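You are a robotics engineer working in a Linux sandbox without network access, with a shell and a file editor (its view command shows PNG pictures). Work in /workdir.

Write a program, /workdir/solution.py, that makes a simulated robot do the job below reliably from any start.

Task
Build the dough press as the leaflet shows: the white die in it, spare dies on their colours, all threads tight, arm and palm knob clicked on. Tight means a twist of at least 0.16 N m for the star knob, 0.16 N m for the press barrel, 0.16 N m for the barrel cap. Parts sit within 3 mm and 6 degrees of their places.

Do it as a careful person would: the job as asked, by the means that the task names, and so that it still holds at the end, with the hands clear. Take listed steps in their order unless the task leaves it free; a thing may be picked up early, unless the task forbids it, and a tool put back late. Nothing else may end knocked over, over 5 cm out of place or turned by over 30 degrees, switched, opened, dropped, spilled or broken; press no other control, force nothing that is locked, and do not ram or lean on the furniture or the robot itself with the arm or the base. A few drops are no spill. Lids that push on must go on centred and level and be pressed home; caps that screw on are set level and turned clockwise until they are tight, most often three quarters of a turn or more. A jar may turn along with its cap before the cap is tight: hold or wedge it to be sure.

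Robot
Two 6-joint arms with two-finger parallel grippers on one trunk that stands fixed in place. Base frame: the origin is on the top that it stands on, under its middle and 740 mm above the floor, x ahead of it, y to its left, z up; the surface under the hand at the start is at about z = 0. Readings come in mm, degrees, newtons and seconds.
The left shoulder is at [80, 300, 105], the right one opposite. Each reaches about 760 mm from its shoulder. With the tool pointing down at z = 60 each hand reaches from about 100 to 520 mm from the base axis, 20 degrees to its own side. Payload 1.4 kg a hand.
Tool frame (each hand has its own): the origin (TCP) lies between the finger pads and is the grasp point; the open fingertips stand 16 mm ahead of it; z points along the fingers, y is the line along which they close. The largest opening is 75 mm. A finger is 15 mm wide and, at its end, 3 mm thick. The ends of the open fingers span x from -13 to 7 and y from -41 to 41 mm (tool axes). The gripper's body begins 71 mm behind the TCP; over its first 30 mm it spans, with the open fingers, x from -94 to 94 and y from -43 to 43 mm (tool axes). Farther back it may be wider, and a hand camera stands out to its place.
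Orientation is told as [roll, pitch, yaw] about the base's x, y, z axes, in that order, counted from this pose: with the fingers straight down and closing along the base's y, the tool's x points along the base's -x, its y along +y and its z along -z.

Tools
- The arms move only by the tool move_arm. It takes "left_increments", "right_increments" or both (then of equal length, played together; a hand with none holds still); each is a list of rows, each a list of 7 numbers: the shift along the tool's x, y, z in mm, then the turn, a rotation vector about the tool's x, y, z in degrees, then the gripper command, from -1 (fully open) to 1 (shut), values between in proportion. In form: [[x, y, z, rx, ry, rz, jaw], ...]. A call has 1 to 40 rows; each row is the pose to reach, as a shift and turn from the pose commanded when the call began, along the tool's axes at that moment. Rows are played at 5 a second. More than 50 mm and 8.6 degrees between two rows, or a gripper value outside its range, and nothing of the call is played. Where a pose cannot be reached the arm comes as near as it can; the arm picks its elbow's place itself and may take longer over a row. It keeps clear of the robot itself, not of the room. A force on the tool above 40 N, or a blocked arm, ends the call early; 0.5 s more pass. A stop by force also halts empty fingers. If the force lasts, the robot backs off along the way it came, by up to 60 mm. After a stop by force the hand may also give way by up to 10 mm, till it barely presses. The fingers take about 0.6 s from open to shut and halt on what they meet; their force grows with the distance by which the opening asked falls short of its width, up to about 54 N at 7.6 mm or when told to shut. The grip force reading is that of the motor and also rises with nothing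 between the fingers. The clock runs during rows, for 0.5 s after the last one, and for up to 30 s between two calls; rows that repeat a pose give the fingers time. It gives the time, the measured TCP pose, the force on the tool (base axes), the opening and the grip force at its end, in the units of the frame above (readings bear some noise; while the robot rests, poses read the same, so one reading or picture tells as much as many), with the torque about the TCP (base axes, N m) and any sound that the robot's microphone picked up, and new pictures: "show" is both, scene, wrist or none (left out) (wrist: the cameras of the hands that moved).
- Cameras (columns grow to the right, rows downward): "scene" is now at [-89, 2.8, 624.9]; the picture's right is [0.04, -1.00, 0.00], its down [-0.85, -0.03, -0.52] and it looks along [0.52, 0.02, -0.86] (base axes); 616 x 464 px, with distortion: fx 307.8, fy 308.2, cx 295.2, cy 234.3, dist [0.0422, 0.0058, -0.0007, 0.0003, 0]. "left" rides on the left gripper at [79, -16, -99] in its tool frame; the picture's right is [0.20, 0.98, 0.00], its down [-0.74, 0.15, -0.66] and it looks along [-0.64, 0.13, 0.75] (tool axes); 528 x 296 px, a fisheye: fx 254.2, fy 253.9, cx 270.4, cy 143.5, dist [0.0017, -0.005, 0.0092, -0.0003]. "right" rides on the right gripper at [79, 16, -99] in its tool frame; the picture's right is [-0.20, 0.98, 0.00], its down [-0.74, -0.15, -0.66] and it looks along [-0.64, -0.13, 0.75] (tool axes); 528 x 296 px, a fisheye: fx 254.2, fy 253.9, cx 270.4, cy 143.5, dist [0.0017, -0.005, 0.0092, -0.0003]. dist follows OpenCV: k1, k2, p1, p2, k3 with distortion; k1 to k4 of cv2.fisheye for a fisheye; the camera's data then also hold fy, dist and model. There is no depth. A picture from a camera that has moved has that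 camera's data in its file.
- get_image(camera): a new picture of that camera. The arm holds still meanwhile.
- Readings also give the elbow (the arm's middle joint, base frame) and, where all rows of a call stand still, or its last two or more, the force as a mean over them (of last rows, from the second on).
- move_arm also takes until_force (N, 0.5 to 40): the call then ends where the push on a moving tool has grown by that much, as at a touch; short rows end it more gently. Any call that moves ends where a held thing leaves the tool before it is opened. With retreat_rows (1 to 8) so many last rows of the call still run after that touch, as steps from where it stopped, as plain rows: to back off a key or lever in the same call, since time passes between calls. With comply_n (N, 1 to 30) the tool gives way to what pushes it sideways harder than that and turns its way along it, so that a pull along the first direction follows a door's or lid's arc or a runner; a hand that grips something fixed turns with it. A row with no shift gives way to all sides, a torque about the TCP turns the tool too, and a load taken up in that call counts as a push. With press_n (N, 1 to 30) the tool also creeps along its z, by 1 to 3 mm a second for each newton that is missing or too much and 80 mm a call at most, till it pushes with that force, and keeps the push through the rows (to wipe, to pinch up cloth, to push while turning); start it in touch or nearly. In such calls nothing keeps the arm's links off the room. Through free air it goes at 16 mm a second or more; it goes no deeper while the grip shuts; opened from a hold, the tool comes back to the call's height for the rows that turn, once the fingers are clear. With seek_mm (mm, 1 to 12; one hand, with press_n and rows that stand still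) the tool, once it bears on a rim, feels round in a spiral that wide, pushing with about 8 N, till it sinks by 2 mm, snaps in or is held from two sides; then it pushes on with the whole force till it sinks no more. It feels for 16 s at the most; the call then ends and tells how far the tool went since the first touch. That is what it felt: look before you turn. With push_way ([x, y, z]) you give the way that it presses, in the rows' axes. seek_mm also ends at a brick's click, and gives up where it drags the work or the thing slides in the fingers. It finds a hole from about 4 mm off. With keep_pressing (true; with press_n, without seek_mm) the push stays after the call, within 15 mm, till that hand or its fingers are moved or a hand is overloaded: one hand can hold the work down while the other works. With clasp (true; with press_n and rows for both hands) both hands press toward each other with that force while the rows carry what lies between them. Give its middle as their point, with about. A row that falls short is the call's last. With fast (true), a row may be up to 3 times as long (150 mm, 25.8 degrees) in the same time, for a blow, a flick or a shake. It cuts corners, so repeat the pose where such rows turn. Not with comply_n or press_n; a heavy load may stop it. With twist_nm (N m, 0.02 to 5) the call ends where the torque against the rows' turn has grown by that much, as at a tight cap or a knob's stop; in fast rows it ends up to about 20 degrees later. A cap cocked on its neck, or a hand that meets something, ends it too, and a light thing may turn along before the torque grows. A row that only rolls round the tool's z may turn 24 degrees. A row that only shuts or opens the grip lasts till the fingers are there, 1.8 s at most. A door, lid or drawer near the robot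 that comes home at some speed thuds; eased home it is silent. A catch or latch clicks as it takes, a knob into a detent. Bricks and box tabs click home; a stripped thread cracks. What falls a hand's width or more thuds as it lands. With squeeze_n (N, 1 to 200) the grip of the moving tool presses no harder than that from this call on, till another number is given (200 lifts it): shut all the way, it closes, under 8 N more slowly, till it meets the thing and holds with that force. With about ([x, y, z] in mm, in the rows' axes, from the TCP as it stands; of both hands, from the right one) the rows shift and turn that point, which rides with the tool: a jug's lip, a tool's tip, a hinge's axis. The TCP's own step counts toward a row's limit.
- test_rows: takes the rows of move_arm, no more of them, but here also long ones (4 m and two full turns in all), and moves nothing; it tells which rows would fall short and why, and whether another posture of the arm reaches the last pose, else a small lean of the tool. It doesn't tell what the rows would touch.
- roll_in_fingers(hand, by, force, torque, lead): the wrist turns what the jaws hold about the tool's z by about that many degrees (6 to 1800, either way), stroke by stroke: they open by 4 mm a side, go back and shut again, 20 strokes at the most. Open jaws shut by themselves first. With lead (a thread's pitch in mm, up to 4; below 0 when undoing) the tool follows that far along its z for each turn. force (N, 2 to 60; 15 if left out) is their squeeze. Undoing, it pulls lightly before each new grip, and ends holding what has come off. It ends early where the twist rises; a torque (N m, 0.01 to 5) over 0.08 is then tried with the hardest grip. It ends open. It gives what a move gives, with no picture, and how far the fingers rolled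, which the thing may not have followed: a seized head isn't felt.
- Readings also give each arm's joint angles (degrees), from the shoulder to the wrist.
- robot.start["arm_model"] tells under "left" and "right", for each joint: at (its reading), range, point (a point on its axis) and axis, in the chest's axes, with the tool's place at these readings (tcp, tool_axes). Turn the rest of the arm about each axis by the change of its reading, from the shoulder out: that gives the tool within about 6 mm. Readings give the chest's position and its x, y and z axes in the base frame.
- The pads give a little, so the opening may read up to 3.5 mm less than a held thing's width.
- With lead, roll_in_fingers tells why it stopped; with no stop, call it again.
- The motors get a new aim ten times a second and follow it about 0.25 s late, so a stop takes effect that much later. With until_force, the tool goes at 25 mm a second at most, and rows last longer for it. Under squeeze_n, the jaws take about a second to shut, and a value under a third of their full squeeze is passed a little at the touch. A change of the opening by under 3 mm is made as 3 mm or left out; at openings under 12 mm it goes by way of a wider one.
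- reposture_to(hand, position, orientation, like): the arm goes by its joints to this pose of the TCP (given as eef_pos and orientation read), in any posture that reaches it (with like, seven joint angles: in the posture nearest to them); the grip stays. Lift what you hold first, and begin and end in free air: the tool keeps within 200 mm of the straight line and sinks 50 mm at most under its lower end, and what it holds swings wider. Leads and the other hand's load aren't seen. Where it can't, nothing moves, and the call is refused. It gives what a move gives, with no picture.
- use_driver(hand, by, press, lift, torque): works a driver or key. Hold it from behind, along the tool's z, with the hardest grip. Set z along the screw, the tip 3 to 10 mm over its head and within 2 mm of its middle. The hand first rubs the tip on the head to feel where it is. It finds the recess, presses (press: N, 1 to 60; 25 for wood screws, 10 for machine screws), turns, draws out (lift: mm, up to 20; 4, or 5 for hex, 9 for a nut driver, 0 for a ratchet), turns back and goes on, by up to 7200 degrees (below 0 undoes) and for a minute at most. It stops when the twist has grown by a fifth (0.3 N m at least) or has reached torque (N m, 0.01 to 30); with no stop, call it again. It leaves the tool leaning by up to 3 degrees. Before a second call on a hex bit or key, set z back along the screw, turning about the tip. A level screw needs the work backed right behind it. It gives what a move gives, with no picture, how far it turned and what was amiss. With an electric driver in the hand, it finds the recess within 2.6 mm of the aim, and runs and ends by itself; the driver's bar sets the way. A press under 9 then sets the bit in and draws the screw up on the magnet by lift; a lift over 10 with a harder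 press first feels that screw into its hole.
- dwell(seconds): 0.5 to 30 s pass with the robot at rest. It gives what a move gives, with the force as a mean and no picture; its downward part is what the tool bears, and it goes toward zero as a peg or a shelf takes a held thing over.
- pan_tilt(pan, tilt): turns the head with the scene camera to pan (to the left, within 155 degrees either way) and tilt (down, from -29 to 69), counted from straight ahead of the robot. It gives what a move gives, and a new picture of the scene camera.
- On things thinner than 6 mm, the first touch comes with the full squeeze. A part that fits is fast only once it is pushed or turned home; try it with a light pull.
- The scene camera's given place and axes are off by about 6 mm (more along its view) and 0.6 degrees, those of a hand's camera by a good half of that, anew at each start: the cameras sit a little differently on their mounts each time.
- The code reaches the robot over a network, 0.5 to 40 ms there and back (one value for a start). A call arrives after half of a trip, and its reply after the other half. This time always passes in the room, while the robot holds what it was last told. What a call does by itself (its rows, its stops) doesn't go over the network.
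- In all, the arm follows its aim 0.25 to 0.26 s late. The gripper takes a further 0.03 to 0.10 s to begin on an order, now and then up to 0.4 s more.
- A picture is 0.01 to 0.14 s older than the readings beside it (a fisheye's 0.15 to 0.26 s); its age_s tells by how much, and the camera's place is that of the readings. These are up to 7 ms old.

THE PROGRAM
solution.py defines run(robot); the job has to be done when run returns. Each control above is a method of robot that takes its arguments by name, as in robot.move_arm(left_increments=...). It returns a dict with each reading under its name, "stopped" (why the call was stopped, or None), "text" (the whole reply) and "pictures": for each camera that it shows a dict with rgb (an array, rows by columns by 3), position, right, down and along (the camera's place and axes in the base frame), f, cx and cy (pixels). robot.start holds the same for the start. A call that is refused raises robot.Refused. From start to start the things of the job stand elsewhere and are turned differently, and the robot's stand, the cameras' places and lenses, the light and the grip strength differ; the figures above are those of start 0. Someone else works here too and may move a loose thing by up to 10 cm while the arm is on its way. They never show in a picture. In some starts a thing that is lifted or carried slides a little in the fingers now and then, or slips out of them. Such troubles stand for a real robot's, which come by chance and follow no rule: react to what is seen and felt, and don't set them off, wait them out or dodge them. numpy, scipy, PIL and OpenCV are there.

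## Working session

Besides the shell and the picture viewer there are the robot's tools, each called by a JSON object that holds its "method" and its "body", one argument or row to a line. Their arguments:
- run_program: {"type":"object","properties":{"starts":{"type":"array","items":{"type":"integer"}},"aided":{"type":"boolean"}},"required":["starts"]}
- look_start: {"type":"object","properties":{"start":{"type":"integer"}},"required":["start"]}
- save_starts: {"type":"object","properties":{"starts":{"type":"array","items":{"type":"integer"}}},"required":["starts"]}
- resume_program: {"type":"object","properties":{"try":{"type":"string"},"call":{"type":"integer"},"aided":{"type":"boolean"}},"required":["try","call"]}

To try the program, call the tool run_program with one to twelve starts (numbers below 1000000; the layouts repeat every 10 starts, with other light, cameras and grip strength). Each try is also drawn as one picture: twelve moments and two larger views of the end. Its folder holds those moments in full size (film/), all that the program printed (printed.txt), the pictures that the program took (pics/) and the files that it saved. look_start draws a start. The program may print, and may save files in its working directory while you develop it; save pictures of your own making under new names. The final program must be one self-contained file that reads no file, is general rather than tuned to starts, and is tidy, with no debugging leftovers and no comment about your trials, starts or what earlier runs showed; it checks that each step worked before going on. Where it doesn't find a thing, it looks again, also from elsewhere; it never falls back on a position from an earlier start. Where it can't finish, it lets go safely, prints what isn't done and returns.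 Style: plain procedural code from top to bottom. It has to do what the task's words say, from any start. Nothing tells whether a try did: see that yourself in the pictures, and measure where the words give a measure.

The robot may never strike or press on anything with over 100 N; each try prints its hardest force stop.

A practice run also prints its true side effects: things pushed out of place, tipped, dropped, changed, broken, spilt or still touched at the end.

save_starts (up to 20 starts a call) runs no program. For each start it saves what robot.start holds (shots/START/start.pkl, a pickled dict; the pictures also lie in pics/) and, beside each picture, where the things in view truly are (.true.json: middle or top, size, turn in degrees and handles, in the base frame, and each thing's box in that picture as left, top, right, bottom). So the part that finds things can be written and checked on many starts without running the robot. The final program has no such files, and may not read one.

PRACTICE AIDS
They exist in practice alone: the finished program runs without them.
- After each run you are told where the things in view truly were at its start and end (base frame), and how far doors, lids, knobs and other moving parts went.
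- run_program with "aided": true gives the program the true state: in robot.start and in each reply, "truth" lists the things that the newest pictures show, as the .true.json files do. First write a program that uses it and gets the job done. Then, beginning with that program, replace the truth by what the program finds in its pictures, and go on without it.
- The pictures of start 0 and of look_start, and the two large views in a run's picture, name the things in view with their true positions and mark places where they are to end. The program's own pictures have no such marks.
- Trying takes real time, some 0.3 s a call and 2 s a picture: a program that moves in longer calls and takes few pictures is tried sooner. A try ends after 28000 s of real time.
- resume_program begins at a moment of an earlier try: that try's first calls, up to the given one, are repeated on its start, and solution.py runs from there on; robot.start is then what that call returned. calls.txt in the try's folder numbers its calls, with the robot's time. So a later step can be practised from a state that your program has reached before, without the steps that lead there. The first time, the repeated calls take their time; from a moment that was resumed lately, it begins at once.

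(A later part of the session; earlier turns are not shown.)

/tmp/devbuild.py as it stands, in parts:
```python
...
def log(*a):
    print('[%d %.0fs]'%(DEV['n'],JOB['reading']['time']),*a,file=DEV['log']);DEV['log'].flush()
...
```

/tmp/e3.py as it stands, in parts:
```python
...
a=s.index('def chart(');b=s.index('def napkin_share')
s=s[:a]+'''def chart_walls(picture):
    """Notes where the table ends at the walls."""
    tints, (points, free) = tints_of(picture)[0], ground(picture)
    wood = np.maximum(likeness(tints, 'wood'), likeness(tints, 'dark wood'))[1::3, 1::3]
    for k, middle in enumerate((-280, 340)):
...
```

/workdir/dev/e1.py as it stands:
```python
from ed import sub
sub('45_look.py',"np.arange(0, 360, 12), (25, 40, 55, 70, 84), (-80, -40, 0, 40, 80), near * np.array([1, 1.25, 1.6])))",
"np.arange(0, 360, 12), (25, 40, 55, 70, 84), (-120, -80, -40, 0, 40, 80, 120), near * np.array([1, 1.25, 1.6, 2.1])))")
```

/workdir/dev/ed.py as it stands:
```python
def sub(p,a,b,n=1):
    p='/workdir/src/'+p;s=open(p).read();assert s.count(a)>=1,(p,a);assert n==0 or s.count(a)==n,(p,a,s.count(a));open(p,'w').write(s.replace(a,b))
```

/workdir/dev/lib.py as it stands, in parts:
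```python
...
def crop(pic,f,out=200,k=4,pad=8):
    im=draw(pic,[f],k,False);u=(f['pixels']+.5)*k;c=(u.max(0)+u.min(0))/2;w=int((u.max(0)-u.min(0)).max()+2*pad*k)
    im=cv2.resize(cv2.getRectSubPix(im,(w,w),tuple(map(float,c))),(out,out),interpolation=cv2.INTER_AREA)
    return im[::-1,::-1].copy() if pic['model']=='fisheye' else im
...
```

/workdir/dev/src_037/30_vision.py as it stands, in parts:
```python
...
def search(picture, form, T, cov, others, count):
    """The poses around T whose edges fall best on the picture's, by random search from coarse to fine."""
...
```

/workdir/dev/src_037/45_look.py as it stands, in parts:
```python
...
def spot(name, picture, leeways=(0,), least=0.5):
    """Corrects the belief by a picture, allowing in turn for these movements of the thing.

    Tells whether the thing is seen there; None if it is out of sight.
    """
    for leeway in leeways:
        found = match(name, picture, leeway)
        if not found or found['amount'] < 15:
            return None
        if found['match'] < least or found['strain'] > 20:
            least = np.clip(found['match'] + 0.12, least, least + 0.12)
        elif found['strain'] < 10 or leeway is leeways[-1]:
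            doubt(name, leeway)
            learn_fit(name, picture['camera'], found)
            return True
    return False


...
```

```bash
cd /workdir/runs/036_start340; a=$(grep -n ">> line_up barrel cap" log.txt | head -1 | cut -d: -f1); b=$(grep -n "is tight\|>> check_seat barrel cap" log.txt | tail -1 | cut -d: -f1); sed -n "$a,${b}p" log.txt | grep "STUDY\|want\|>>\|TROUBLE\|watch" | cut -c1-125 | head -100; cd ..; for f in 03[0-7]_start*/log.txt; do python3 - $f <<'EOF'
import sys,re
L=open(sys.argv[1]).read().split('\n');out=[];cur=None
for l in L:
    m=re.search(r'>> feel_in (.*?) (left|right) \S+ (\S+)',l)
    if m: cur=[m[1]+':'+m[3],0];out.append(cur)
    elif cur and '== STUDY' in l: cur[1]+=1
    elif '<< feel_in' in l or 'TROUBLE' in l: cur=None
print(sys.argv[1][:12],[(a,b) for a,b in out if b>4])
EOF
done
```

```text
[592 1056s] >> line_up barrel cap right
[593 1063s] >> watch left . . right camera
[595 1067s] << watch left . . right camera True
[597 1067s]   == STUDY barrel cap [-1.2 -3.4 76.4] tilt [ 0.4 -0. ] sd [0.48, 0.44, 0.3] barrel cap c=None yaw None tilt None
[597 1067s] >> feel_in barrel cap right 150.0 45 2.5
[598 1071s]       want [ 0. -0. 48.] got [-1.4  0.4 44.5] tilt [-0.7  0.6] f 0 lead [-0.2 -2.1  1.4 -1.8  0.2 -0.5]
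[600 1071s]   == STUDY barrel cap [-0.8 -0.6 44.1] tilt [-0.4  0.8] sd [0.37, 0.34, 0.26] barrel cap c=None yaw None tilt Non
[601 1073s]       want [-0.  0. 47.] got [ 1.  -0.7 46.3] tilt [-0.   0.1] f 0 lead [-0.2 -1.7  0.8 -1.6  0.2 -0.6]
[602 1074s]       want [-0.  0. 47.] got [ 0.3 -0.  47.6] tilt [ 0.2 -0.1] f 0 lead [-0.2  0.2 -1.1 -0.1  0.2 -0.6]
[603 1077s]       want [-0.   0.  40.5] got [-0.  -1.6 35. ] tilt [-0.8  0.5] f [ 0.   0.  -0.3] lead [ 0.2 -1.7  0.6 -1.5  0
[605 1077s]   == STUDY barrel cap [ 0.6 -0.3 34.7] tilt [-0.6  0.6] sd [0.34, 0.3, 0.21] barrel cap c=None yaw None tilt None
[605 1077s] >> feel_in barrel cap right 150.0 12 2
[606 1080s]       want [-0. -0. 15.] got [ 0.6 -0.1 15.1] tilt [-0.1  0.1] f 0 lead [ 0.4 -1.9  1.1 -2.   0.2  0.5]
[608 1080s]   == STUDY barrel cap [ 1.   0.3 14.9] tilt [-0.2  0.1] sd [0.33, 0.28, 0.2] barrel cap c=None yaw None tilt None
[609 1083s]       want [-0.  0. 14.] got [ 0.5  0.5 14.1] tilt [-0.  -0.1] f 0 lead [ 0.5 -1.9  1.2 -2.1  0.3  0.8]
[610 1084s]       want [-0.  0. 14.] got [ 0.1 -0.1 12.9] tilt [ 0.1 -0.2] f 0 lead [ 0.5 -1.4  0.4 -1.3  0.1  0.5]
[611 1086s]       want [-0.   0.   7.5] got [ 0.3  1.  11.5] tilt [ 0.4 -0.6] f [ 0.   0.  -0.3] lead [-0.1 -0.9  1.1 -1.3 -1
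[613 1086s]   == STUDY barrel cap [ 0.5  0.1 11.7] tilt [ 0.5 -0.5] sd [0.32, 0.27, 0.22] barrel cap c=None yaw None tilt Non
[614 1089s]       want [-0.   0.   9.7] got [ 0.5  0.9 12.1] tilt [ 0.6 -0.6] f [-0.2  0.8 -1. ] lead [ 0.1  0.9 -1.3  0.2 -1
[616 1089s]   == STUDY barrel cap [ 0.7  0.1 11.8] tilt [ 0.5 -0.6] sd [0.31, 0.26, 0.23] barrel cap c=None yaw None tilt Non
[617 1092s]       want [-0.8 -1.3  9.8] got [-1.  -1.3 11.8] tilt [ 0.5 -0.3] f [-0.6  0.6 -1. ] lead [ 0.7  1.2 -1.5  1.  -1
[619 1092s]   == STUDY barrel cap [-0.5 -0.6 11.8] tilt [ 0.5 -0.2] sd [0.31, 0.26, 0.22] barrel cap c=None yaw None tilt Non
[620 1096s]       want [0.8 1.3 9.9] got [-0.5 -0.8 11.8] tilt [0.4 0. ] f [ 0.7 -0.5 -1. ] lead [-0.3  1.3 -1.5  1.   0.  -0
[622 1096s]   == STUDY barrel cap [-0.2 -0.4 11.8] tilt [0.4 0.1] sd [0.31, 0.26, 0.21] barrel cap c=None yaw None tilt None 
[623 1099s]       want [-1.4 -0.9  9.8] got [-1.   0.1 11.3] tilt [0.2 0. ] f [-0.5  1.1 -1. ] lead [ 0.7  1.1  1.2 -1.7 -0.2
[625 1099s]   == STUDY barrel cap [-1.   0.3 11.7] tilt [ 0.3 -0. ] sd [0.31, 0.25, 0.22] barrel cap c=None yaw None tilt Non
[626 1102s]       want [0.5 2.1 9.7] got [-1.3  0.2 11.8] tilt [0.5 0. ] f [ 1.1 -0.8 -1. ] lead [-0.5  1.2  1.3  0.3  0.3 -1
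[628 1102s]   == STUDY barrel cap [-1.1  0.4 11.8] tilt [ 0.4 -0.1] sd [0.3, 0.26, 0.21] barrel cap c=None yaw None tilt None
[629 1106s]       want [-0.5 -2.1  9.8] got [-1.3  1.1 12.8] tilt [ 0.8 -0.7] f [-1.7 -0.5 -1. ] lead [ 0.7 -1.   1.4  1.3 -0
[631 1106s]   == STUDY barrel cap [-1.3  0.5 12.7] tilt [ 0.7 -0.5] sd [0.31, 0.25, 0.22] barrel cap c=None yaw None tilt Non
[632 1109s]       want [ 1.7  1.3 10.7] got [-0.5 -0.4 12.5] tilt [ 0.7 -0.1] f [ 0.7 -2.1 -1. ] lead [-0.6  0.5 -0.9  2.7  0
[634 1109s]   == STUDY barrel cap [-0.4 -0.1 12.3] tilt [ 0.6 -0.1] sd [0.3, 0.26, 0.21] barrel cap c=None yaw None tilt None
[635 1112s]       want [ 0.1 -2.4 10.3] got [ 0.  -0.1 12.1] tilt [ 0.4 -0.4] f [-2.5 -0.7 -1. ] lead [ 1.   0.5  1.6  3.7 -0
[637 1112s]   == STUDY barrel cap [ 0.3 -0.2 12.1] tilt [ 0.4 -0.3] sd [0.3, 0.25, 0.21] barrel cap c=None yaw None tilt None
[638 1115s]       want [ 2.5  1.4 10.1] got [ 1.3 -0.1 11.4] tilt [ 0.2 -0.2] f [ 1.8 -2.4 -1. ] lead [-0.9  0.7  1.3  2.3  3
[640 1115s]   == STUDY barrel cap [ 1.  -0.1 11.7] tilt [ 0.3 -0.2] sd [0.3, 0.25, 0.21] barrel cap c=None yaw None tilt None
[641 1119s]       want [-1.3 -2.1  9.7] got [ 0.6 -0.4 11.9] tilt [ 0.3 -0.3] f [-2.   2.2 -1. ] lead [ 1.3  1.1  1.1 -1.6 -1
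[643 1119s]   == STUDY barrel cap [ 0.5 -0.1 12. ] tilt [ 0.3 -0.3] sd [0.31, 0.25, 0.21] barrel cap c=None yaw None tilt Non
[644 1122s]       want [ 0.2  2.9 10. ] got [ 0.5 -0.  11.4] tilt [-0.1  0.3] f [ 3.   0.4 -1. ] lead [-0.7  1.3 -0.5 -3.   1
[646 1122s]   == STUDY barrel cap [ 0.2  0.7 11.7] tilt [-0.1  0.2] sd [0.31, 0.25, 0.21] barrel cap c=None yaw None tilt Non
[647 1125s]       want [-2.5 -1.4  9.7] got [-5.9 -2.7 12.7] tilt [ 0.7 -0.5] f [-1.9  2.3 -1. ] lead [ 0.5 -1.   1.2 -1.8 -1
[649 1125s]   == STUDY barrel cap [-6.2 -3.5 12.5] tilt [ 0.6 -0.4] sd [0.3, 0.27, 0.2] barrel cap c=None yaw None tilt None 
[650 1129s]       want [-0.4  3.2 10.5] got [-0.9  3.1 12.4] tilt [ 0.7 -0.2] f [ 1.9 -1.5 -1. ] lead [-0.6  0.6 -1.   0.8  1
[652 1129s]   == STUDY barrel cap [-1.1  2.3 12.4] tilt [ 0.7 -0.5] sd [0.3, 0.26, 0.2] barrel cap c=None yaw None tilt None 
[653 1132s]       want [-3.4 -1.4 10.4] got [-2.4 -1.8 12.4] tilt [ 0.3 -0.1] f [-2.2  1.2 -1. ] lead [ 1.   0.9 -1.1  1.  -1
[655 1132s]   == STUDY barrel cap [-1.8 -0.9 12.3] tilt [0.3 0.3] sd [0.3, 0.25, 0.21] barrel cap c=None yaw None tilt None (
[656 1136s]       want [ 1.   2.9 10.3] got [-1.1 -0.3 11.5] tilt [-0.  -0.1] f [ 2.1 -1.4 -1. ] lead [-1.1  0.9  1.4  0.3  3
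[658 1136s]   == STUDY barrel cap [-1.1 -0.1 11.7] tilt [-0.  0.] sd [0.3, 0.25, 0.21] barrel cap c=None yaw None tilt None (
[659 1139s]       want [-1.  -2.9  9.7] got [-1.4 -3.  12.9] tilt [ 0.7 -0.4] f [-3.  -0.2 -1. ] lead [ 0.8 -0.7  1.3  1.7 -1
[661 1139s]   == STUDY barrel cap [-1.2 -2.4 12.7] tilt [0.6 0.1] sd [0.31, 0.25, 0.2] barrel cap c=None yaw None tilt None (
[662 1143s]       want [ 3.4  1.4 10.7] got [ 2.5 -0.4 12.3] tilt [ 0.3 -0.2] f [ 2.  -2.2 -1. ] lead [-0.8  0.3 -0.5  1.1  1
[664 1143s]   == STUDY barrel cap [ 2.2 -0.8 12.3] tilt [ 0.4 -0.2] sd [0.32, 0.26, 0.21] barrel cap c=None yaw None tilt Non
[665 1146s]       want [ 0.1 -3.7 10.3] got [ 0.7 -3.2 12.2] tilt [ 0.4 -0.1] f [-2.5  1.7 -1. ] lead [ 1.1  0.5  1.2 -0.9 -1
[667 1146s]   == STUDY barrel cap [ 0.4 -2.8 12.2] tilt [ 0.  -0.2] sd [0.31, 0.26, 0.21] barrel cap c=None yaw None tilt Non
[668 1150s]       want [ 4.   1.  10.2] got [ 0.6 -3.2 12.1] tilt [0.6 0.3] f [ 2.3 -2.  -1. ] lead [-1.1  0.5  1.3  0.5  2.1
[670 1150s]   == STUDY barrel cap [ 0.7 -2.4 12.5] tilt [0.6 0.7] sd [0.31, 0.26, 0.2] barrel cap c=None yaw None tilt None (
[671 1153s]       want [-1.7 -2.5 10.5] got [ 0.2 -1.1 12.1] tilt [0.3 0.3] f [-0.3  3.  -1. ] lead [ 1.   0.9  1.  -3.7 -0.4
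[673 1153s]   == STUDY barrel cap [ 0.2 -1.4 12.3] tilt [0.2 0.4] sd [0.31, 0.26, 0.2] barrel cap c=None yaw None tilt None (
[674 1157s]       want [-0.7  4.  10.3] got [-0.3 -0.5 11.9] tilt [0.3 0.6] f [ 2.9  0.7 -1. ] lead [-0.7  1.5 -1.2 -3.   1.5
[676 1157s]   == STUDY barrel cap [-0.4 -0.8 12.2] tilt [0.2 0.4] sd [0.31, 0.26, 0.21] barrel cap c=None yaw None tilt None 
[676 1157s] TROUBLE ('barrel cap',) the barrel cap does not go in
[676 1157s] >> withdraw left
[679 1163s] >> withdraw right
[682 1170s] >> withdraw left
[682 1170s] >> withdraw right
[682 1170s] >> survey
[684 1174s] >> fit_part barrel cap
[684 1174s] >> line_up barrel cap right
[686 1180s] >> watch left . . right camera
[688 1184s] << watch left . . right camera True
[690 1184s]   == STUDY barrel cap [ 0.3  0.8 74.1] tilt [-0.6 -0.6] sd [0.37, 0.36, 0.26] barrel cap c=None yaw None tilt Non
[690 1184s] >> feel_in barrel cap right 140.0 45 2.5
[691 1187s]       want [ 0. -0. 48.] got [-1.  -0.4 43.3] tilt [-0.8  0.4] f 0 lead [-0.2 -1.9  1.  -1.8 -1.   0.5]
[693 1187s]   == STUDY barrel cap [-0.2 -1.  42.1] tilt [-0.8  0.4] sd [0.33, 0.29, 0.22] barrel cap c=None yaw None tilt Non
[694 1190s]       want [-0.  0. 47.] got [-2.2 -0.4 50.9] tilt [ 0.5 -0.3] f 0 lead [-0.3 -2.  -0.1 -1.8 -1.   0.3]
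[695 1190s]       want [-0.  0. 47.] got [-0.3 -1.4 48. ] tilt [0.4 0. ] f 0 lead [-0.3 -1.6  0.4 -1.5 -0.7 -0.5]
[696 1193s]       want [-0.   0.  40.5] got [ 1.2 -0.9 37.8] tilt [-0.3  0.3] f [ 0.   0.  -0.3] lead [-0.3 -1.3  0.3 -1.2  0
[698 1193s]   == STUDY barrel cap [ 1.1 -0.9 37.9] tilt [-0.2  0.3] sd [0.31, 0.27, 0.2] barrel cap c=None yaw None tilt None
[698 1193s] >> feel_in barrel cap right 140.0 12 2
[699 1197s]       want [-0.  0. 15.] got [ 1.1 -1.  12.9] tilt [-0.4  0.4] f 0 lead [ 0.3 -1.5  0.7 -1.7  0.3  0.5]
[701 1197s]   == STUDY barrel cap [ 1.1 -0.4 13.1] tilt [-0.4  0.5] sd [0.3, 0.26, 0.2] barrel cap c=None yaw None tilt None 
[702 1199s]       want [ 0. -0. 14.] got [ 0.3 -0.4 13.1] tilt [-0.3  0.1] f 0 lead [ 0.4 -1.7  0.8 -2.   0.  -0.6]
[703 1201s]       want [ 0.  -0.   7.5] got [ 0.2  0.5 12.9] tilt [ 0.6 -0.7] f [ 0.   0.  -0.3] lead [ 0.  -0.9  1.1 -1.7 -0
[705 1201s]   == STUDY barrel cap [ 0.1 -0.4 12.9] tilt [ 0.6 -0.8] sd [0.3, 0.28, 0.21] barrel cap c=None yaw None tilt None
[706 1204s]       want [ 0.  -0.  10.9] got [-0.1 -1.1 12.6] tilt [ 0.3 -0.5] f [ 0.7  0.3 -1. ] lead [-0.3  0.8 -1.2 -0.1 -0
[708 1204s]   == STUDY barrel cap [ 0.  -0.8 12.8] tilt [ 0.4 -0.6] sd [0.3, 0.28, 0.21] barrel cap c=None yaw None tilt None
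[709 1208s]       want [-0.8 -1.2 10.8] got [-0.3 -0.3 13. ] tilt [ 0.1 -0.3] f [-0.5  0.8 -1. ] lead [ 0.6  0.9 -0.9  0.1 -0
[711 1208s]   == STUDY barrel cap [-0.1 -0.2 12.7] tilt [ 0.2 -0.3] sd [0.29, 0.28, 0.21] barrel cap c=None yaw None tilt Non
[712 1210s]       want [ 0.8  1.2 10.7] got [ 0.3  0.6 11.7] tilt [ 0.1 -0.2] f [ 0.9 -0.6 -1. ] lead [-0.3  1.  -0.9  0.4  0
[714 1210s]   == STUDY barrel cap [ 0.3  0.7 11.9] tilt [ 0.  -0.3] sd [0.29, 0.27, 0.21] barrel cap c=None yaw None tilt Non
[715 1214s]       want [-1.4 -0.9  9.9] got [0.7 0.2 6.9] tilt [-0.4  0.1] f [-0.9  0.9 -1. ] lead [ 0.7  1.   0.4 -1.1 -0.4 
[717 1214s]   == STUDY barrel cap [0.7 0.3 7.1] tilt [-0.2  0.2] sd [0.28, 0.24, 0.2] barrel cap c=None yaw None tilt None (c
[718 1216s]       want [0.7 0.3 6.6] got [0.5 0.1 7.2] tilt [-0.3  0.1] f [ 0  0 -2] lead [ 0.4  1.2  1.4 -0.4  0.6  0.6]
[719 1217s]       want [0.5 0.1 6.7] got [0.1 0.1 7.5] tilt [-0.2 -0. ] f [ 0  0 -4] lead [0.3 1.8 2.  0.8 1.  0.6]
[721 1217s]   == STUDY barrel cap [0.3 0.2 7.3] tilt [-0.1  0.1] sd [0.28, 0.24, 0.2] barrel cap c=None yaw None tilt None (c
[794 1356s] >> watch left . . right camera
[796 1360s] << watch left . . right camera True
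[798 1360s]   == STUDY barrel cap [0.1 0.4 0.4] tilt [-0.3 -0.1] sd [0.31, 0.22, 0.27] barrel cap c=None yaw None tilt None (
[798 1360s] >> check_seat barrel cap right
030_start275 [('cleaning pin:20.5', 6)]
030_start276 [('white die:4.9', 6)]
030_start285 [('barrel cap:45', 14)]
030_start286 [('white die:4.9', 5)]
031_start291 []
031_start294 []
031_start297 []
031_start299 []
032_start301 []
032_start302 []
032_start304 [('barrel cap:12', 5)]
032_start309 [('blue die:4', 5), ('cleaning pin:20.5', 5), ('star knob:13', 6), ('white die:4.9', 5), ('barrel cap:12', 10)]
034_start315 [('cleaning pin:20.5', 5), ('plunger:70.6', 7), ('barrel cap:12', 5)]
034_start316 [('white die:4.9', 22), ('white die:4.9', 22), ('white die:4.9', 6)]
034_start325 []
034_start326 [('yellow die:4', 8), ('blue die:4', 6), ('white die:4.9', 11), ('barrel:7.3', 5)]
035_start331 []
035_start332 []
035_start334 []
035_start336 []
036_start335 [('star knob:13', 5)]
036_start339 [('plunger:70.6', 6)]
036_start340 [('star knob:13', 9), ('barrel cap:12', 23), ('barrel cap:12', 6)]
036_start347 []
```

```bash
cd /workdir/dev; cat > /tmp/e.py <<'EOF'
from ed import sub
sub('45_look.py', '''    Tells whether the thing is seen there; None if it is out of sight.
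''', '''    Tells whether the thing is seen there; None if it is out of sight. A mere corner of the stand could fit anywhere.
''')
sub('45_look.py', '''        if not found or found['amount'] < 15:
            return None
''', '''        if not found or found['amount'] < (40 if name == 'stand' else 15):
            return None
''')
EOF
PYTHONPATH=. python3 /tmp/e.py && python3 build.py f2.py && cp ../solution.py /tmp/devbuild.py && python3 build.py final; grep -n "spot('stand'" ../solution.py; grep -n "def match\|def fake\|amount" sim.py | head; cd /workdir/runs; python3 - <<'EOF'
import re,glob
# amounts of the stand during calibration
lo=[]
for f in glob.glob('03[0-6]_start*/log.txt'):
    inside=False
    for l in open(f):
        if '>> calibrate' in l: inside=True
        if '<< calibrate' in l: inside=False
        m=re.search(r'spot stand (left |right) (\w+) m (\S+) n (\d+)',l)
        if m and inside: lo.append(int(m[4]))
print(sorted(lo)[:10],len(lo))
EOF
```

```text
2215 lines
2102 lines
1547:    if spot('stand', picture, (0, NUDGED)) is False:
1596:        if not spot('stand', picture):
1661:            spot('stand', picture, (0, NUDGED))
1739:        press_seen.append(spot('stand', picture, (0, NUDGED)))
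1741:    if False in press_seen and True not in press_seen and not spot('stand', look('scene'), (0, NUDGED)):
91:def match(name,picture,leeway):
99:    return {'pose':true,'information':I,'pull':np.zeros(6),'match':.9 if st<20 else .2,'amount':50,'strain':st,'pixels':np.zeros((1,2)),'hits':np.ones(1)}
[210, 213, 249, 275, 287, 363, 378, 380, 389, 421] 104
```

```bash
cd /workdir; cp -r src dev/src_038; cp solution.py dev/final_038.py; grep -c DEV solution.py
```

```text
0
```

{"method": "run_program", "body": {
  "starts": [342,344,345,349]
}}

```text
start 342: the program ran to its end; ended at 1210 s after 681 calls; force stops 0; side effects: none; picture: runs/039_start342/film.png
truly, at the start (base frame, mm): dough press stand middle [282.0, 236.0, 60.0], turned -90.0 degrees; green press die middle [417.0, 593.0, 14.0], turned 107.0 degrees; white press die middle [414.0, 258.0, 6.0], turned 117.0 degrees; red press die middle [435.0, 426.0, 13.0], turned -138.0 degrees; blue press die middle [357.0, 679.0, 14.0], turned 100.0 degrees; yellow press die middle [311.0, 554.0, 14.0], turned -179.0 degrees; steel drip cup middle [230.0, 613.0, 25.0], turned -179.0 degrees; cleaning pin middle [235.0, 472.0, 39.0], turned -179.0 degrees; press plunger middle [492.0, -34.0, 58.0], turned -36.0 degrees; press arm middle [434.0, 90.0, 16.0], turned 89.0 degrees; star knob middle [195.0, -32.0, 18.0], turned -20.0 degrees; press barrel middle [365.0, -61.0, 37.0], turned -166.0 degrees; barrel cap middle [377.0, -242.0, 8.0], turned -129.0 degrees; palm knob middle [427.0, -135.0, 25.0], turned -170.0 degrees; dough press leaflet middle [586.0, 248.0, 133.0], turned -90.0 degrees; press parts board middle [310.0, -56.0, 4.0], turned -90.0 degrees
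truly, at the end (base frame, mm): dough press stand middle [282.0, 236.0, 60.0], turned -90.0 degrees; green press die middle [240.0, 203.0, 18.0], turned 46.0 degrees; red press die middle [241.0, 335.0, 18.0], turned -112.0 degrees; blue press die middle [240.0, 137.0, 18.0], turned 10.0 degrees; yellow press die middle [240.0, 269.0, 18.0], turned 31.0 degrees; steel drip cup middle [319.0, 206.0, 29.0], turned 51.0 degrees; cleaning pin middle [326.0, 124.0, 48.0], turned 100.0 degrees; press plunger middle [319.0, 206.0, 180.0], turned -30.0 degrees; press arm middle [318.0, 242.0, 105.0], turned -90.0 degrees; star knob middle [319.0, 296.0, 117.0], turned 39.0 degrees; press barrel middle [318.0, 206.0, 150.0], turned -164.0 degrees; barrel cap middle [318.0, 206.0, 188.0], turned -59.0 degrees; palm knob middle [319.0, 206.0, 240.0], turned -139.0 degrees
the press arm clicked on
the star knob is tight: 0.62 N m at the wrist
the barrel is tight: 1.18 N m at the wrist
the barrel cap is tight: 0.67 N m at the wrist
the palm knob clicked on
the dough press is built

start 344: the program ran to its end; ended at 1212 s after 720 calls; force stops 0; side effects: none; picture: runs/039_start344/film.png
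truly, at the start (base frame, mm): dough press stand middle [285.0, 93.0, 60.0], turned -94.0 degrees; green press die middle [521.0, 532.0, 6.0], turned 6.0 degrees; white press die middle [422.0, 181.0, 6.0], turned 116.0 degrees; red press die middle [453.0, 400.0, 10.0], turned 170.0 degrees; blue press die middle [306.0, 479.0, 14.0], turned -99.0 degrees; yellow press die middle [310.0, 379.0, 14.0], turned -180.0 degrees; steel drip cup middle [230.0, 439.0, 25.0], turned -180.0 degrees; cleaning pin middle [233.0, 297.0, 39.0], turned -180.0 degrees; press plunger middle [155.0, -258.0, 58.0], turned -173.0 degrees; press arm middle [480.0, -382.0, 10.0], turned -179.0 degrees; star knob middle [263.0, -404.0, 10.0], turned -126.0 degrees; press barrel middle [391.0, -122.0, 37.0], turned 73.0 degrees; barrel cap middle [203.0, -162.0, 16.0], turned 148.0 degrees; palm knob middle [500.0, -193.0, 17.0], turned -153.0 degrees; die board middle [310.0, 379.0, 15.0], turned -90.0 degrees; press parts board middle [319.0, -202.0, 4.0], turned -90.0 degrees
truly, at the end (base frame, mm): dough press stand middle [285.0, 93.0, 60.0], turned -94.0 degrees; green press die middle [240.0, 64.0, 18.0], turned -77.0 degrees; red press die middle [249.0, 195.0, 18.0], turned 17.0 degrees; blue press die middle [236.0, -2.0, 18.0], turned 171.0 degrees; yellow press die middle [246.0, 129.0, 18.0], turned 56.0 degrees; steel drip cup middle [318.0, 61.0, 29.0], turned 66.0 degrees; cleaning pin middle [321.0, -21.0, 48.0], turned 109.0 degrees; press plunger middle [319.0, 61.0, 180.0], turned -75.0 degrees; press arm middle [321.0, 97.0, 105.0], turned -94.0 degrees; star knob middle [325.0, 151.0, 117.0], turned 16.0 degrees; press barrel middle [319.0, 61.0, 150.0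], turned 82.0 degrees; barrel cap middle [319.0, 61.0, 188.0], turned -175.0 degrees; palm knob middle [319.0, 61.0, 240.0], turned -117.0 degrees
the press arm clicked on
the star knob is tight: 0.54 N m at the wrist
the barrel is tight: 0.61 N m at the wrist
the barrel cap is tight: 0.65 N m at the wrist
the palm knob clicked on
the dough press is built

start 345: the program ran to its end; ended at 1341 s after 766 calls; force stops 0; side effects: none; picture: runs/039_start345/film.png
truly, at the start (base frame, mm): dough press stand middle [234.0, 90.0, 60.0], turned -88.0 degrees; green press die middle [371.0, 299.0, 14.0], turned -97.0 degrees; white press die middle [299.0, 308.0, 14.0], turned -6.0 degrees; red press die middle [368.0, 199.0, 6.0], turned 155.0 degrees; blue press die middle [270.0, 605.0, 6.0], turned -56.0 degrees; yellow press die middle [260.0, 379.0, 14.0], turned -180.0 degrees; steel drip cup middle [514.0, 406.0, 17.0], turned -99.0 degrees; cleaning pin middle [183.0, 297.0, 39.0], turned -180.0 degrees; press plunger middle [170.0, -392.0, 58.0], turned -109.0 degrees; press arm middle [336.0, -250.0, 18.0], turned 22.0 degrees; star knob middle [207.0, -289.0, 18.0], turned -152.0 degrees; press barrel middle [-8.0, -152.0, 29.0], turned 13.0 degrees; barrel cap middle [346.0, -414.0, 8.0], turned -28.0 degrees; palm knob middle [265.0, -374.0, 17.0], turned -110.0 degrees; press parts board middle [272.0, -204.0, 4.0], turned -90.0 degrees; die board middle [260.0, 379.0, 15.0], turned -90.0 degrees
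truly, at the end (base frame, mm): dough press stand middle [235.0, 91.0, 60.0], turned -88.0 degrees; green press die middle [195.0, 56.0, 18.0], turned 126.0 degrees; red press die middle [189.0, 188.0, 18.0], turned 98.0 degrees; blue press die middle [197.0, -10.0, 18.0], turned -94.0 degrees; yellow press die middle [192.0, 122.0, 18.0], turned 63.0 degrees; steel drip cup middle [272.0, 63.0, 29.0], turned -22.0 degrees; cleaning pin middle [284.0, -19.0, 48.0], turned 83.0 degrees; press plunger middle [272.0, 62.0, 180.0], turned -6.0 degrees; press arm middle [271.0, 99.0, 105.0], turned -87.0 degrees; star knob middle [268.0, 152.0, 117.0], turned -7.0 degrees; press barrel middle [272.0, 62.0, 150.0], turned -177.0 degrees; barrel cap middle [272.0, 62.0, 188.0], turned 100.0 degrees; palm knob middle [272.0, 62.0, 240.0], turned -9.0 degrees
the press arm clicked on
the star knob is tight: 0.69 N m at the wrist
the barrel is tight: 1.28 N m at the wrist
the barrel cap is tight: 0.83 N m at the wrist
the palm knob clicked on
the dough press is built

start 349: the program ran to its end; ended at 1238 s after 726 calls; force stops 0; side effects: none; picture: runs/039_start349/film.png
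truly, at the start (base frame, mm): dough press stand middle [295.0, 87.0, 60.0], turned -90.0 degrees; green press die middle [395.0, 380.0, 14.0], turned 148.0 degrees; white press die middle [484.0, 347.0, 6.0], turned -8.0 degrees; red press die middle [380.0, 262.0, 14.0], turned 87.0 degrees; blue press die middle [573.0, 349.0, 6.0], turned -129.0 degrees; yellow press die middle [310.0, 379.0, 14.0], turned -180.0 degrees; steel drip cup middle [380.0, 534.0, 17.0], turned -20.0 degrees; cleaning pin middle [233.0, 297.0, 39.0], turned -180.0 degrees; press plunger middle [205.0, -330.0, 66.0], turned -153.0 degrees; press arm middle [424.0, -163.0, 18.0], turned -84.0 degrees; star knob middle [138.0, -15.0, 10.0], turned -107.0 degrees; press barrel middle [201.0, -110.0, 36.0], turned 118.0 degrees; barrel cap middle [426.0, -8.0, 8.0], turned 98.0 degrees; palm knob middle [495.0, -372.0, 17.0], turned 77.0 degrees; die board middle [310.0, 379.0, 15.0], turned -90.0 degrees; press parts board middle [315.0, -206.0, 4.0], turned -87.0 degrees
truly, at the end (base frame, mm): dough press stand middle [295.0, 87.0, 60.0], turned -90.0 degrees; green press die middle [253.0, 54.0, 18.0], turned 77.0 degrees; red press die middle [253.0, 185.0, 18.0], turned -33.0 degrees; blue press die middle [253.0, -12.0, 18.0], turned 141.0 degrees; yellow press die middle [252.0, 120.0, 18.0], turned 60.0 degrees; steel drip cup middle [331.0, 56.0, 29.0], turned -151.0 degrees; cleaning pin middle [339.0, -25.0, 48.0], turned 100.0 degrees; press plunger middle [331.0, 57.0, 180.0], turned -89.0 degrees; press arm middle [331.0, 93.0, 105.0], turned -90.0 degrees; star knob middle [331.0, 147.0, 117.0], turned -60.0 degrees; press barrel middle [331.0, 57.0, 150.0], turned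 2.0 degrees; barrel cap middle [331.0, 57.0, 188.0], turned -171.0 degrees; palm knob middle [331.0, 56.0, 240.0], turned 147.0 degrees
the press arm clicked on
the star knob is tight: 0.51 N m at the wrist
the barrel is tight: 1.22 N m at the wrist
the barrel cap is tight: 1.01 N m at the wrist
the palm knob clicked on
the dough press is built
```

```bash
cd /workdir/runs; ls 039_start342/film; python3 - <<'EOF'
from PIL import Image, ImageDraw
import glob,os
runs=['037_start341','037_start346','037_start348','039_start342','039_start344','039_start345','039_start349','037_start343']
W=Image.new('RGB',(4*400,2*300))
for k,r in enumerate(runs):
    im=Image.open(r+'/film.png').convert('RGB').crop((54,600,586,1000)).resize((400,300));ImageDraw.Draw(im).text((3,3),r,fill='white');W.paste(im,(400*(k%4),300*(k//4)))
W.save('/tmp/a.png')
EOF
```

```text
00_0s.png
01_44s.png
02_82s.png
03_148s.png
04_226s.png
05_335s.png
06_487s.png
07_602s.png
08_686s.png
09_895s.png
10_1071s.png
11_1210s.png
```

View /tmp/a.png

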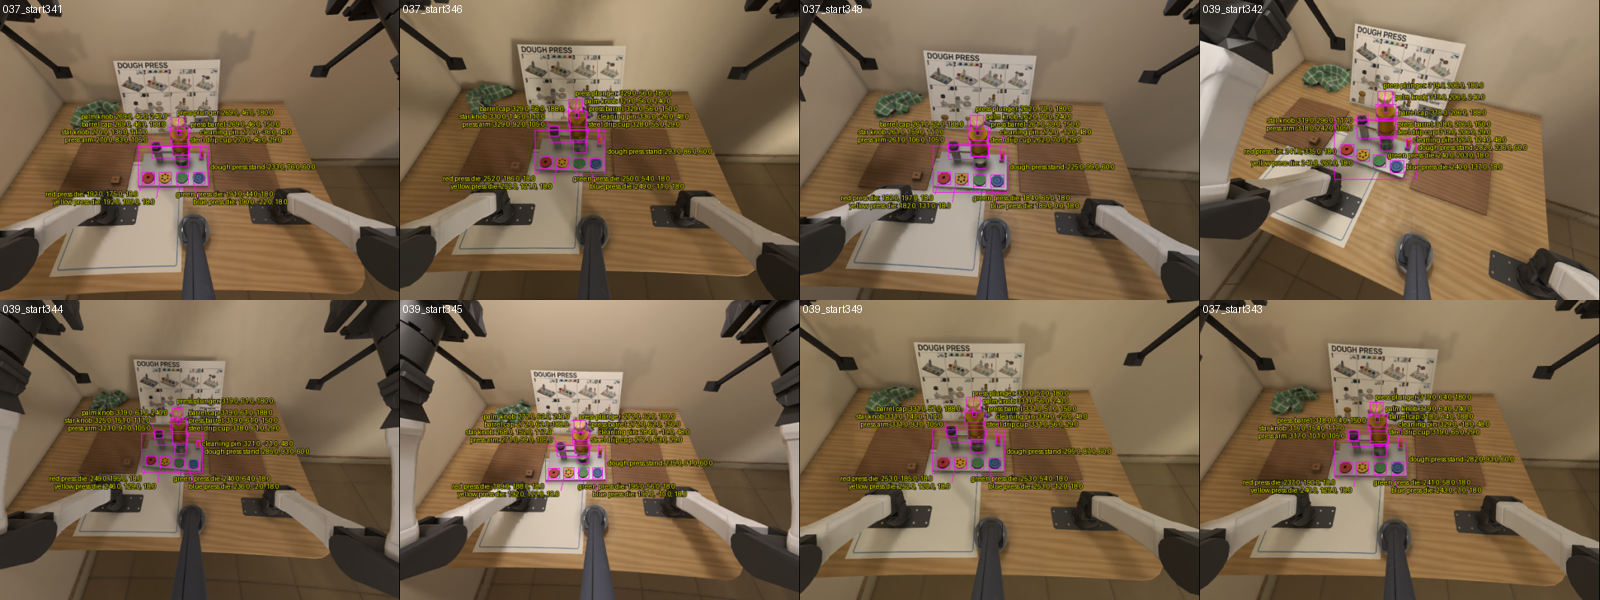

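{"method": "run_program", "body": {
  "starts": [350,351,353,356,357,358]
}}

```text
start 350: the program ran to its end; ended at 1170 s after 691 calls; force stops 0; side effects: none; picture: runs/040_start350/film.png
truly, at the start (base frame, mm): dough press stand middle [238.0, 96.0, 60.0], turned -88.0 degrees; green press die middle [331.0, 491.0, 14.0], turned -66.0 degrees; white press die middle [462.0, 448.0, 6.0], turned -173.0 degrees; red press die middle [363.0, 167.0, 6.0], turned -2.0 degrees; blue press die middle [377.0, 312.0, 14.0], turned 180.0 degrees; yellow press die middle [260.0, 379.0, 14.0], turned -180.0 degrees; steel drip cup middle [180.0, 439.0, 25.0], turned -180.0 degrees; cleaning pin middle [183.0, 297.0, 39.0], turned -180.0 degrees; press plunger middle [151.0, -258.0, 66.0], turned -74.0 degrees; press arm middle [333.0, -152.0, 18.0], turned -86.0 degrees; star knob middle [426.0, -310.0, 10.0], turned 154.0 degrees; press barrel middle [245.0, -115.0, 51.0], turned -176.0 degrees; barrel cap middle [194.0, -407.0, 8.0], turned 175.0 degrees; palm knob middle [170.0, -137.0, 25.0], turned -160.0 degrees; die board middle [260.0, 379.0, 15.0], turned -90.0 degrees; dough press leaflet middle [530.0, 125.0, 133.0], turned -90.0 degrees
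truly, at the end (base frame, mm): dough press stand middle [238.0, 96.0, 60.0], turned -89.0 degrees; green press die middle [196.0, 62.0, 18.0], turned -155.0 degrees; red press die middle [193.0, 193.0, 18.0], turned -62.0 degrees; blue press die middle [198.0, -4.0, 18.0], turned 101.0 degrees; yellow press die middle [195.0, 128.0, 18.0], turned 61.0 degrees; steel drip cup middle [274.0, 66.0, 29.0], turned 42.0 degrees; cleaning pin middle [285.0, -15.0, 48.0], turned -178.0 degrees; press plunger middle [276.0, 67.0, 180.0], turned 18.0 degrees; press arm middle [274.0, 103.0, 105.0], turned -88.0 degrees; star knob middle [272.0, 157.0, 117.0], turned -88.0 degrees; press barrel middle [275.0, 67.0, 150.0], turned -154.0 degrees; barrel cap middle [275.0, 67.0, 188.0], turned -123.0 degrees; palm knob middle [276.0, 67.0, 240.0], turned -127.0 degrees
the press arm clicked on
the star knob is tight: 0.60 N m at the wrist
the barrel is tight: 0.81 N m at the wrist
the barrel cap is tight: 0.57 N m at the wrist
the palm knob clicked on
the dough press is built

start 351: the program ran to its end; ended at 1219 s after 665 calls; force stops 0; side effects: none; picture: runs/040_start351/film.png
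truly, at the start (base frame, mm): dough press stand middle [233.0, 76.0, 60.0], turned -90.0 degrees; green press die middle [274.0, 502.0, 14.0], turned 163.0 degrees; white press die middle [361.0, 187.0, 6.0], turned -29.0 degrees; red press die middle [349.0, 378.0, 14.0], turned 107.0 degrees; blue press die middle [508.0, 375.0, 7.0], turned -45.0 degrees; yellow press die middle [260.0, 379.0, 14.0], turned -180.0 degrees; steel drip cup middle [417.0, 588.0, 17.0], turned 47.0 degrees; cleaning pin middle [183.0, 297.0, 39.0], turned -180.0 degrees; press plunger middle [368.0, -33.0, 58.0], turned -30.0 degrees; press arm middle [283.0, -128.0, 18.0], turned -13.0 degrees; star knob middle [1.0, -123.0, 10.0], turned 173.0 degrees; press barrel middle [398.0, -435.0, 29.0], turned -47.0 degrees; palm knob middle [92.0, -57.0, 17.0], turned -101.0 degrees; die board middle [260.0, 379.0, 15.0], turned -90.0 degrees; press parts board middle [260.0, -206.0, 4.0], turned -90.0 degrees; dough press leaflet middle [529.0, 97.0, 133.0], turned -89.0 degrees
truly, at the end (base frame, mm): dough press stand middle [233.0, 76.0, 60.0], turned -91.0 degrees; green press die middle [191.0, 44.0, 18.0], turned 74.0 degrees; red press die middle [192.0, 175.0, 18.0], turned -24.0 degrees; blue press die middle [189.0, -22.0, 18.0], turned -153.0 degrees; yellow press die middle [192.0, 109.0, 18.0], turned 69.0 degrees; steel drip cup middle [268.0, 46.0, 29.0], turned -24.0 degrees; cleaning pin middle [276.0, -37.0, 48.0], turned -31.0 degrees; press plunger middle [269.0, 46.0, 180.0], turned -21.0 degrees; press arm middle [269.0, 82.0, 105.0], turned -91.0 degrees; star knob middle [270.0, 136.0, 117.0], turned -50.0 degrees; press barrel middle [268.0, 46.0, 150.0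], turned -111.0 degrees; barrel cap middle [268.0, 46.0, 188.0], turned 135.0 degrees; palm knob middle [269.0, 46.0, 240.0], turned -162.0 degrees
the press arm clicked on
the star knob is tight: 0.56 N m at the wrist
the barrel is tight: 0.97 N m at the wrist
the barrel cap is tight: 0.71 N m at the wrist
the palm knob clicked on
the dough press is built

start 353: the program ran to its end; ended at 1327 s after 757 calls; force stops 0; side effects: none; picture: runs/040_start353/film.png
truly, at the start (base frame, mm): dough press stand middle [283.0, 92.0, 60.0], turned -88.0 degrees; green press die middle [593.0, 360.0, 7.0], turned -98.0 degrees; white press die middle [513.0, 376.0, 6.0], turned -136.0 degrees; red press die middle [412.0, 139.0, 6.0], turned -67.0 degrees; blue press die middle [325.0, 604.0, 6.0], turned 25.0 degrees; yellow press die middle [310.0, 379.0, 14.0], turned -180.0 degrees; steel drip cup middle [309.0, 470.0, 25.0], turned 27.0 degrees; cleaning pin middle [233.0, 297.0, 39.0], turned -180.0 degrees; press plunger middle [222.0, -165.0, 66.0], turned -56.0 degrees; press arm middle [337.0, -149.0, 18.0], turned -67.0 degrees; star knob middle [198.0, -239.0, 18.0], turned -86.0 degrees; press barrel middle [286.0, -414.0, 29.0], turned 22.0 degrees; barrel cap middle [544.0, -305.0, 8.0], turned -142.0 degrees; palm knob middle [497.0, -195.0, 17.0], turned 1.0 degrees; die board middle [310.0, 379.0, 15.0], turned -90.0 degrees; press parts board middle [310.0, -206.0, 4.0], turned -90.0 degrees
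truly, at the end (base frame, mm): dough press stand middle [283.0, 92.0, 60.0], turned -88.0 degrees; green press die middle [243.0, 58.0, 18.0], turned -143.0 degrees; red press die middle [237.0, 188.0, 18.0], turned -104.0 degrees; blue press die middle [245.0, -9.0, 18.0], turned -2.0 degrees; yellow press die middle [239.0, 124.0, 18.0], turned 63.0 degrees; steel drip cup middle [320.0, 65.0, 29.0], turned -70.0 degrees; cleaning pin middle [333.0, -18.0, 48.0], turned 104.0 degrees; press plunger middle [321.0, 64.0, 180.0], turned -23.0 degrees; press arm middle [319.0, 100.0, 105.0], turned -87.0 degrees; star knob middle [316.0, 154.0, 117.0], turned 72.0 degrees; press barrel middle [321.0, 64.0, 150.0], turned -116.0 degrees; barrel cap middle [321.0, 64.0, 188.0], turned -69.0 degrees; palm knob middle [321.0, 64.0, 240.0], turned 23.0 degrees
the press arm clicked on
the star knob is tight: 0.57 N m at the wrist
the barrel is tight: 1.08 N m at the wrist
the barrel cap is tight: 0.51 N m at the wrist
the palm knob clicked on
the dough press is built

start 356: the program ran to its end; ended at 1409 s after 806 calls; force stops 0; side effects: none; picture: runs/040_start356/film.png
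truly, at the start (base frame, mm): dough press stand middle [295.0, 87.0, 60.0], turned -90.0 degrees; green press die middle [500.0, 358.0, 6.0], turned -180.0 degrees; red press die middle [356.0, 276.0, 14.0], turned -72.0 degrees; blue press die middle [458.0, 578.0, 6.0], turned 143.0 degrees; yellow press die middle [310.0, 379.0, 14.0], turned -180.0 degrees; steel drip cup middle [221.0, 596.0, 17.0], turned -82.0 degrees; cleaning pin middle [233.0, 297.0, 39.0], turned -180.0 degrees; press plunger middle [550.0, -234.0, 58.0], turned 79.0 degrees; press arm middle [355.0, -98.0, 18.0], turned -3.0 degrees; star knob middle [424.0, -5.0, 10.0], turned 57.0 degrees; press barrel middle [461.0, -370.0, 29.0], turned 78.0 degrees; barrel cap middle [384.0, -246.0, 16.0], turned -159.0 degrees; palm knob middle [149.0, -313.0, 17.0], turned -112.0 degrees; die board middle [310.0, 379.0, 15.0], turned -90.0 degrees; press parts board middle [310.0, -206.0, 4.0], turned -90.0 degrees; dough press leaflet middle [580.0, 87.0, 133.0], turned -90.0 degrees
truly, at the end (base frame, mm): dough press stand middle [295.0, 87.0, 60.0], turned -90.0 degrees; green press die middle [253.0, 53.0, 18.0], turned 50.0 degrees; red press die middle [253.0, 185.0, 18.0], turned 158.0 degrees; blue press die middle [253.0, -11.0, 18.0], turned 54.0 degrees; yellow press die middle [252.0, 120.0, 18.0], turned 50.0 degrees; steel drip cup middle [330.0, 57.0, 29.0], turned 119.0 degrees; cleaning pin middle [340.0, -25.0, 48.0], turned 101.0 degrees; press plunger middle [332.0, 57.0, 180.0], turned 111.0 degrees; press arm middle [331.0, 94.0, 105.0], turned -90.0 degrees; star knob middle [331.0, 147.0, 117.0], turned 100.0 degrees; press barrel middle [331.0, 57.0, 150.0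], turned -90.0 degrees; barrel cap middle [331.0, 57.0, 188.0], turned -99.0 degrees; palm knob middle [332.0, 57.0, 240.0], turned -60.0 degrees
the press arm clicked on
the star knob is tight: 0.67 N m at the wrist
the barrel is tight: 0.75 N m at the wrist
the barrel cap is tight: 0.71 N m at the wrist
the palm knob clicked on
the dough press is built

start 357: the program ran to its end; ended at 1412 s after 820 calls; force stops 0; side effects: none; picture: runs/040_start357/film.png
truly, at the start (base frame, mm): dough press stand middle [212.0, 98.0, 60.0], turned -86.0 degrees; green press die middle [298.0, 314.0, 14.0], turned -1.0 degrees; white press die middle [340.0, 379.0, 14.0], turned 180.0 degrees; red press die middle [259.0, 484.0, 14.0], turned 94.0 degrees; blue press die middle [369.0, 550.0, 6.0], turned -37.0 degrees; yellow press die middle [260.0, 379.0, 14.0], turned 180.0 degrees; steel drip cup middle [464.0, 396.0, 17.0], turned 133.0 degrees; cleaning pin middle [183.0, 297.0, 39.0], turned 180.0 degrees; press plunger middle [206.0, -102.0, 66.0], turned -106.0 degrees; press arm middle [355.0, -142.0, 18.0], turned 64.0 degrees; star knob middle [247.0, -309.0, 18.0], turned -160.0 degrees; press barrel middle [448.0, -379.0, 29.0], turned 121.0 degrees; barrel cap middle [90.0, -145.0, 8.0], turned -179.0 degrees; palm knob middle [157.0, -317.0, 25.0], turned -160.0 degrees; press parts board middle [260.0, -206.0, 4.0], turned -90.0 degrees; die board middle [260.0, 379.0, 15.0], turned -90.0 degrees
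truly, at the end (base frame, mm): dough press stand middle [212.0, 97.0, 60.0], turned -87.0 degrees; green press die middle [173.0, 61.0, 18.0], turned -58.0 degrees; red press die middle [164.0, 192.0, 18.0], turned -73.0 degrees; blue press die middle [177.0, -5.0, 18.0], turned -133.0 degrees; yellow press die middle [169.0, 127.0, 18.0], turned 54.0 degrees; steel drip cup middle [250.0, 70.0, 29.0], turned 26.0 degrees; cleaning pin middle [264.0, -12.0, 48.0], turned 93.0 degrees; press plunger middle [249.0, 69.0, 180.0], turned -93.0 degrees; press arm middle [248.0, 105.0, 105.0], turned -87.0 degrees; star knob middle [245.0, 159.0, 117.0], turned -87.0 degrees; press barrel middle [250.0, 69.0, 150.0], turned -131.0 degrees; barrel cap middle [250.0, 69.0, 188.0], turned -107.0 degrees; palm knob middle [249.0, 69.0, 240.0], turned -97.0 degrees
the press arm clicked on
the star knob is tight: 0.63 N m at the wrist
the barrel is tight: 1.34 N m at the wrist
the barrel cap is tight: 0.67 N m at the wrist
the palm knob clicked on
the dough press is built

start 358: the program ran to its end; ended at 1303 s after 723 calls; force stops 1, the hardest at 41 N; side effects: none; picture: runs/040_start358/film.png
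truly, at the start (base frame, mm): dough press stand middle [225.0, 99.0, 60.0], turned -89.0 degrees; green press die middle [536.0, 373.0, 7.0], turned -10.0 degrees; white press die middle [425.0, 395.0, 6.0], turned 105.0 degrees; red press die middle [413.0, 569.0, 6.0], turned -165.0 degrees; blue press die middle [237.0, 564.0, 6.0], turned -79.0 degrees; yellow press die middle [260.0, 379.0, 14.0], turned 180.0 degrees; steel drip cup middle [180.0, 439.0, 25.0], turned 180.0 degrees; cleaning pin middle [183.0, 297.0, 39.0], turned 180.0 degrees; press plunger middle [302.0, -404.0, 58.0], turned -141.0 degrees; press arm middle [427.0, -177.0, 16.0], turned 3.0 degrees; star knob middle [420.0, -269.0, 13.0], turned 124.0 degrees; press barrel middle [298.0, -143.0, 37.0], turned -65.0 degrees; barrel cap middle [131.0, -150.0, 13.0], turned -69.0 degrees; palm knob middle [372.0, -18.0, 17.0], turned 97.0 degrees; press parts board middle [281.0, -206.0, 4.0], turned -88.0 degrees; die board middle [260.0, 379.0, 15.0], turned -90.0 degrees
truly, at the end (base frame, mm): dough press stand middle [191.0, 108.0, 60.0], turned -91.0 degrees; green press die middle [148.0, 76.0, 18.0], turned -143.0 degrees; red press die middle [151.0, 209.0, 18.0], turned 137.0 degrees; blue press die middle [146.0, 11.0, 18.0], turned -171.0 degrees; yellow press die middle [149.0, 143.0, 18.0], turned 59.0 degrees; steel drip cup middle [226.0, 77.0, 29.0], turned 39.0 degrees; cleaning pin middle [233.0, -4.0, 48.0], turned 169.0 degrees; press plunger middle [226.0, 78.0, 180.0], turned -42.0 degrees; press arm middle [227.0, 114.0, 105.0], turned -91.0 degrees; star knob middle [228.0, 167.0, 117.0], turned -131.0 degrees; press barrel middle [226.0, 77.0, 150.0],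 turned -88.0 degrees; barrel cap middle [226.0, 77.0, 188.0], turned 73.0 degrees; palm knob middle [226.0, 78.0, 240.0], turned 117.0 degrees
trouble: the left arm stopped: stopped in row 23 (left hand): the force on the tool passed its limit at 41 N (the readings are from after the stop); the commanded pose is now the measured one
trouble: the left arm stopped: a pose was out of reach
the press arm clicked on
the star knob is tight: 0.61 N m at the wrist
the barrel is tight: 0.89 N m at the wrist
the barrel cap is tight: 0.80 N m at the wrist
the palm knob clicked on
the dough press is built
```

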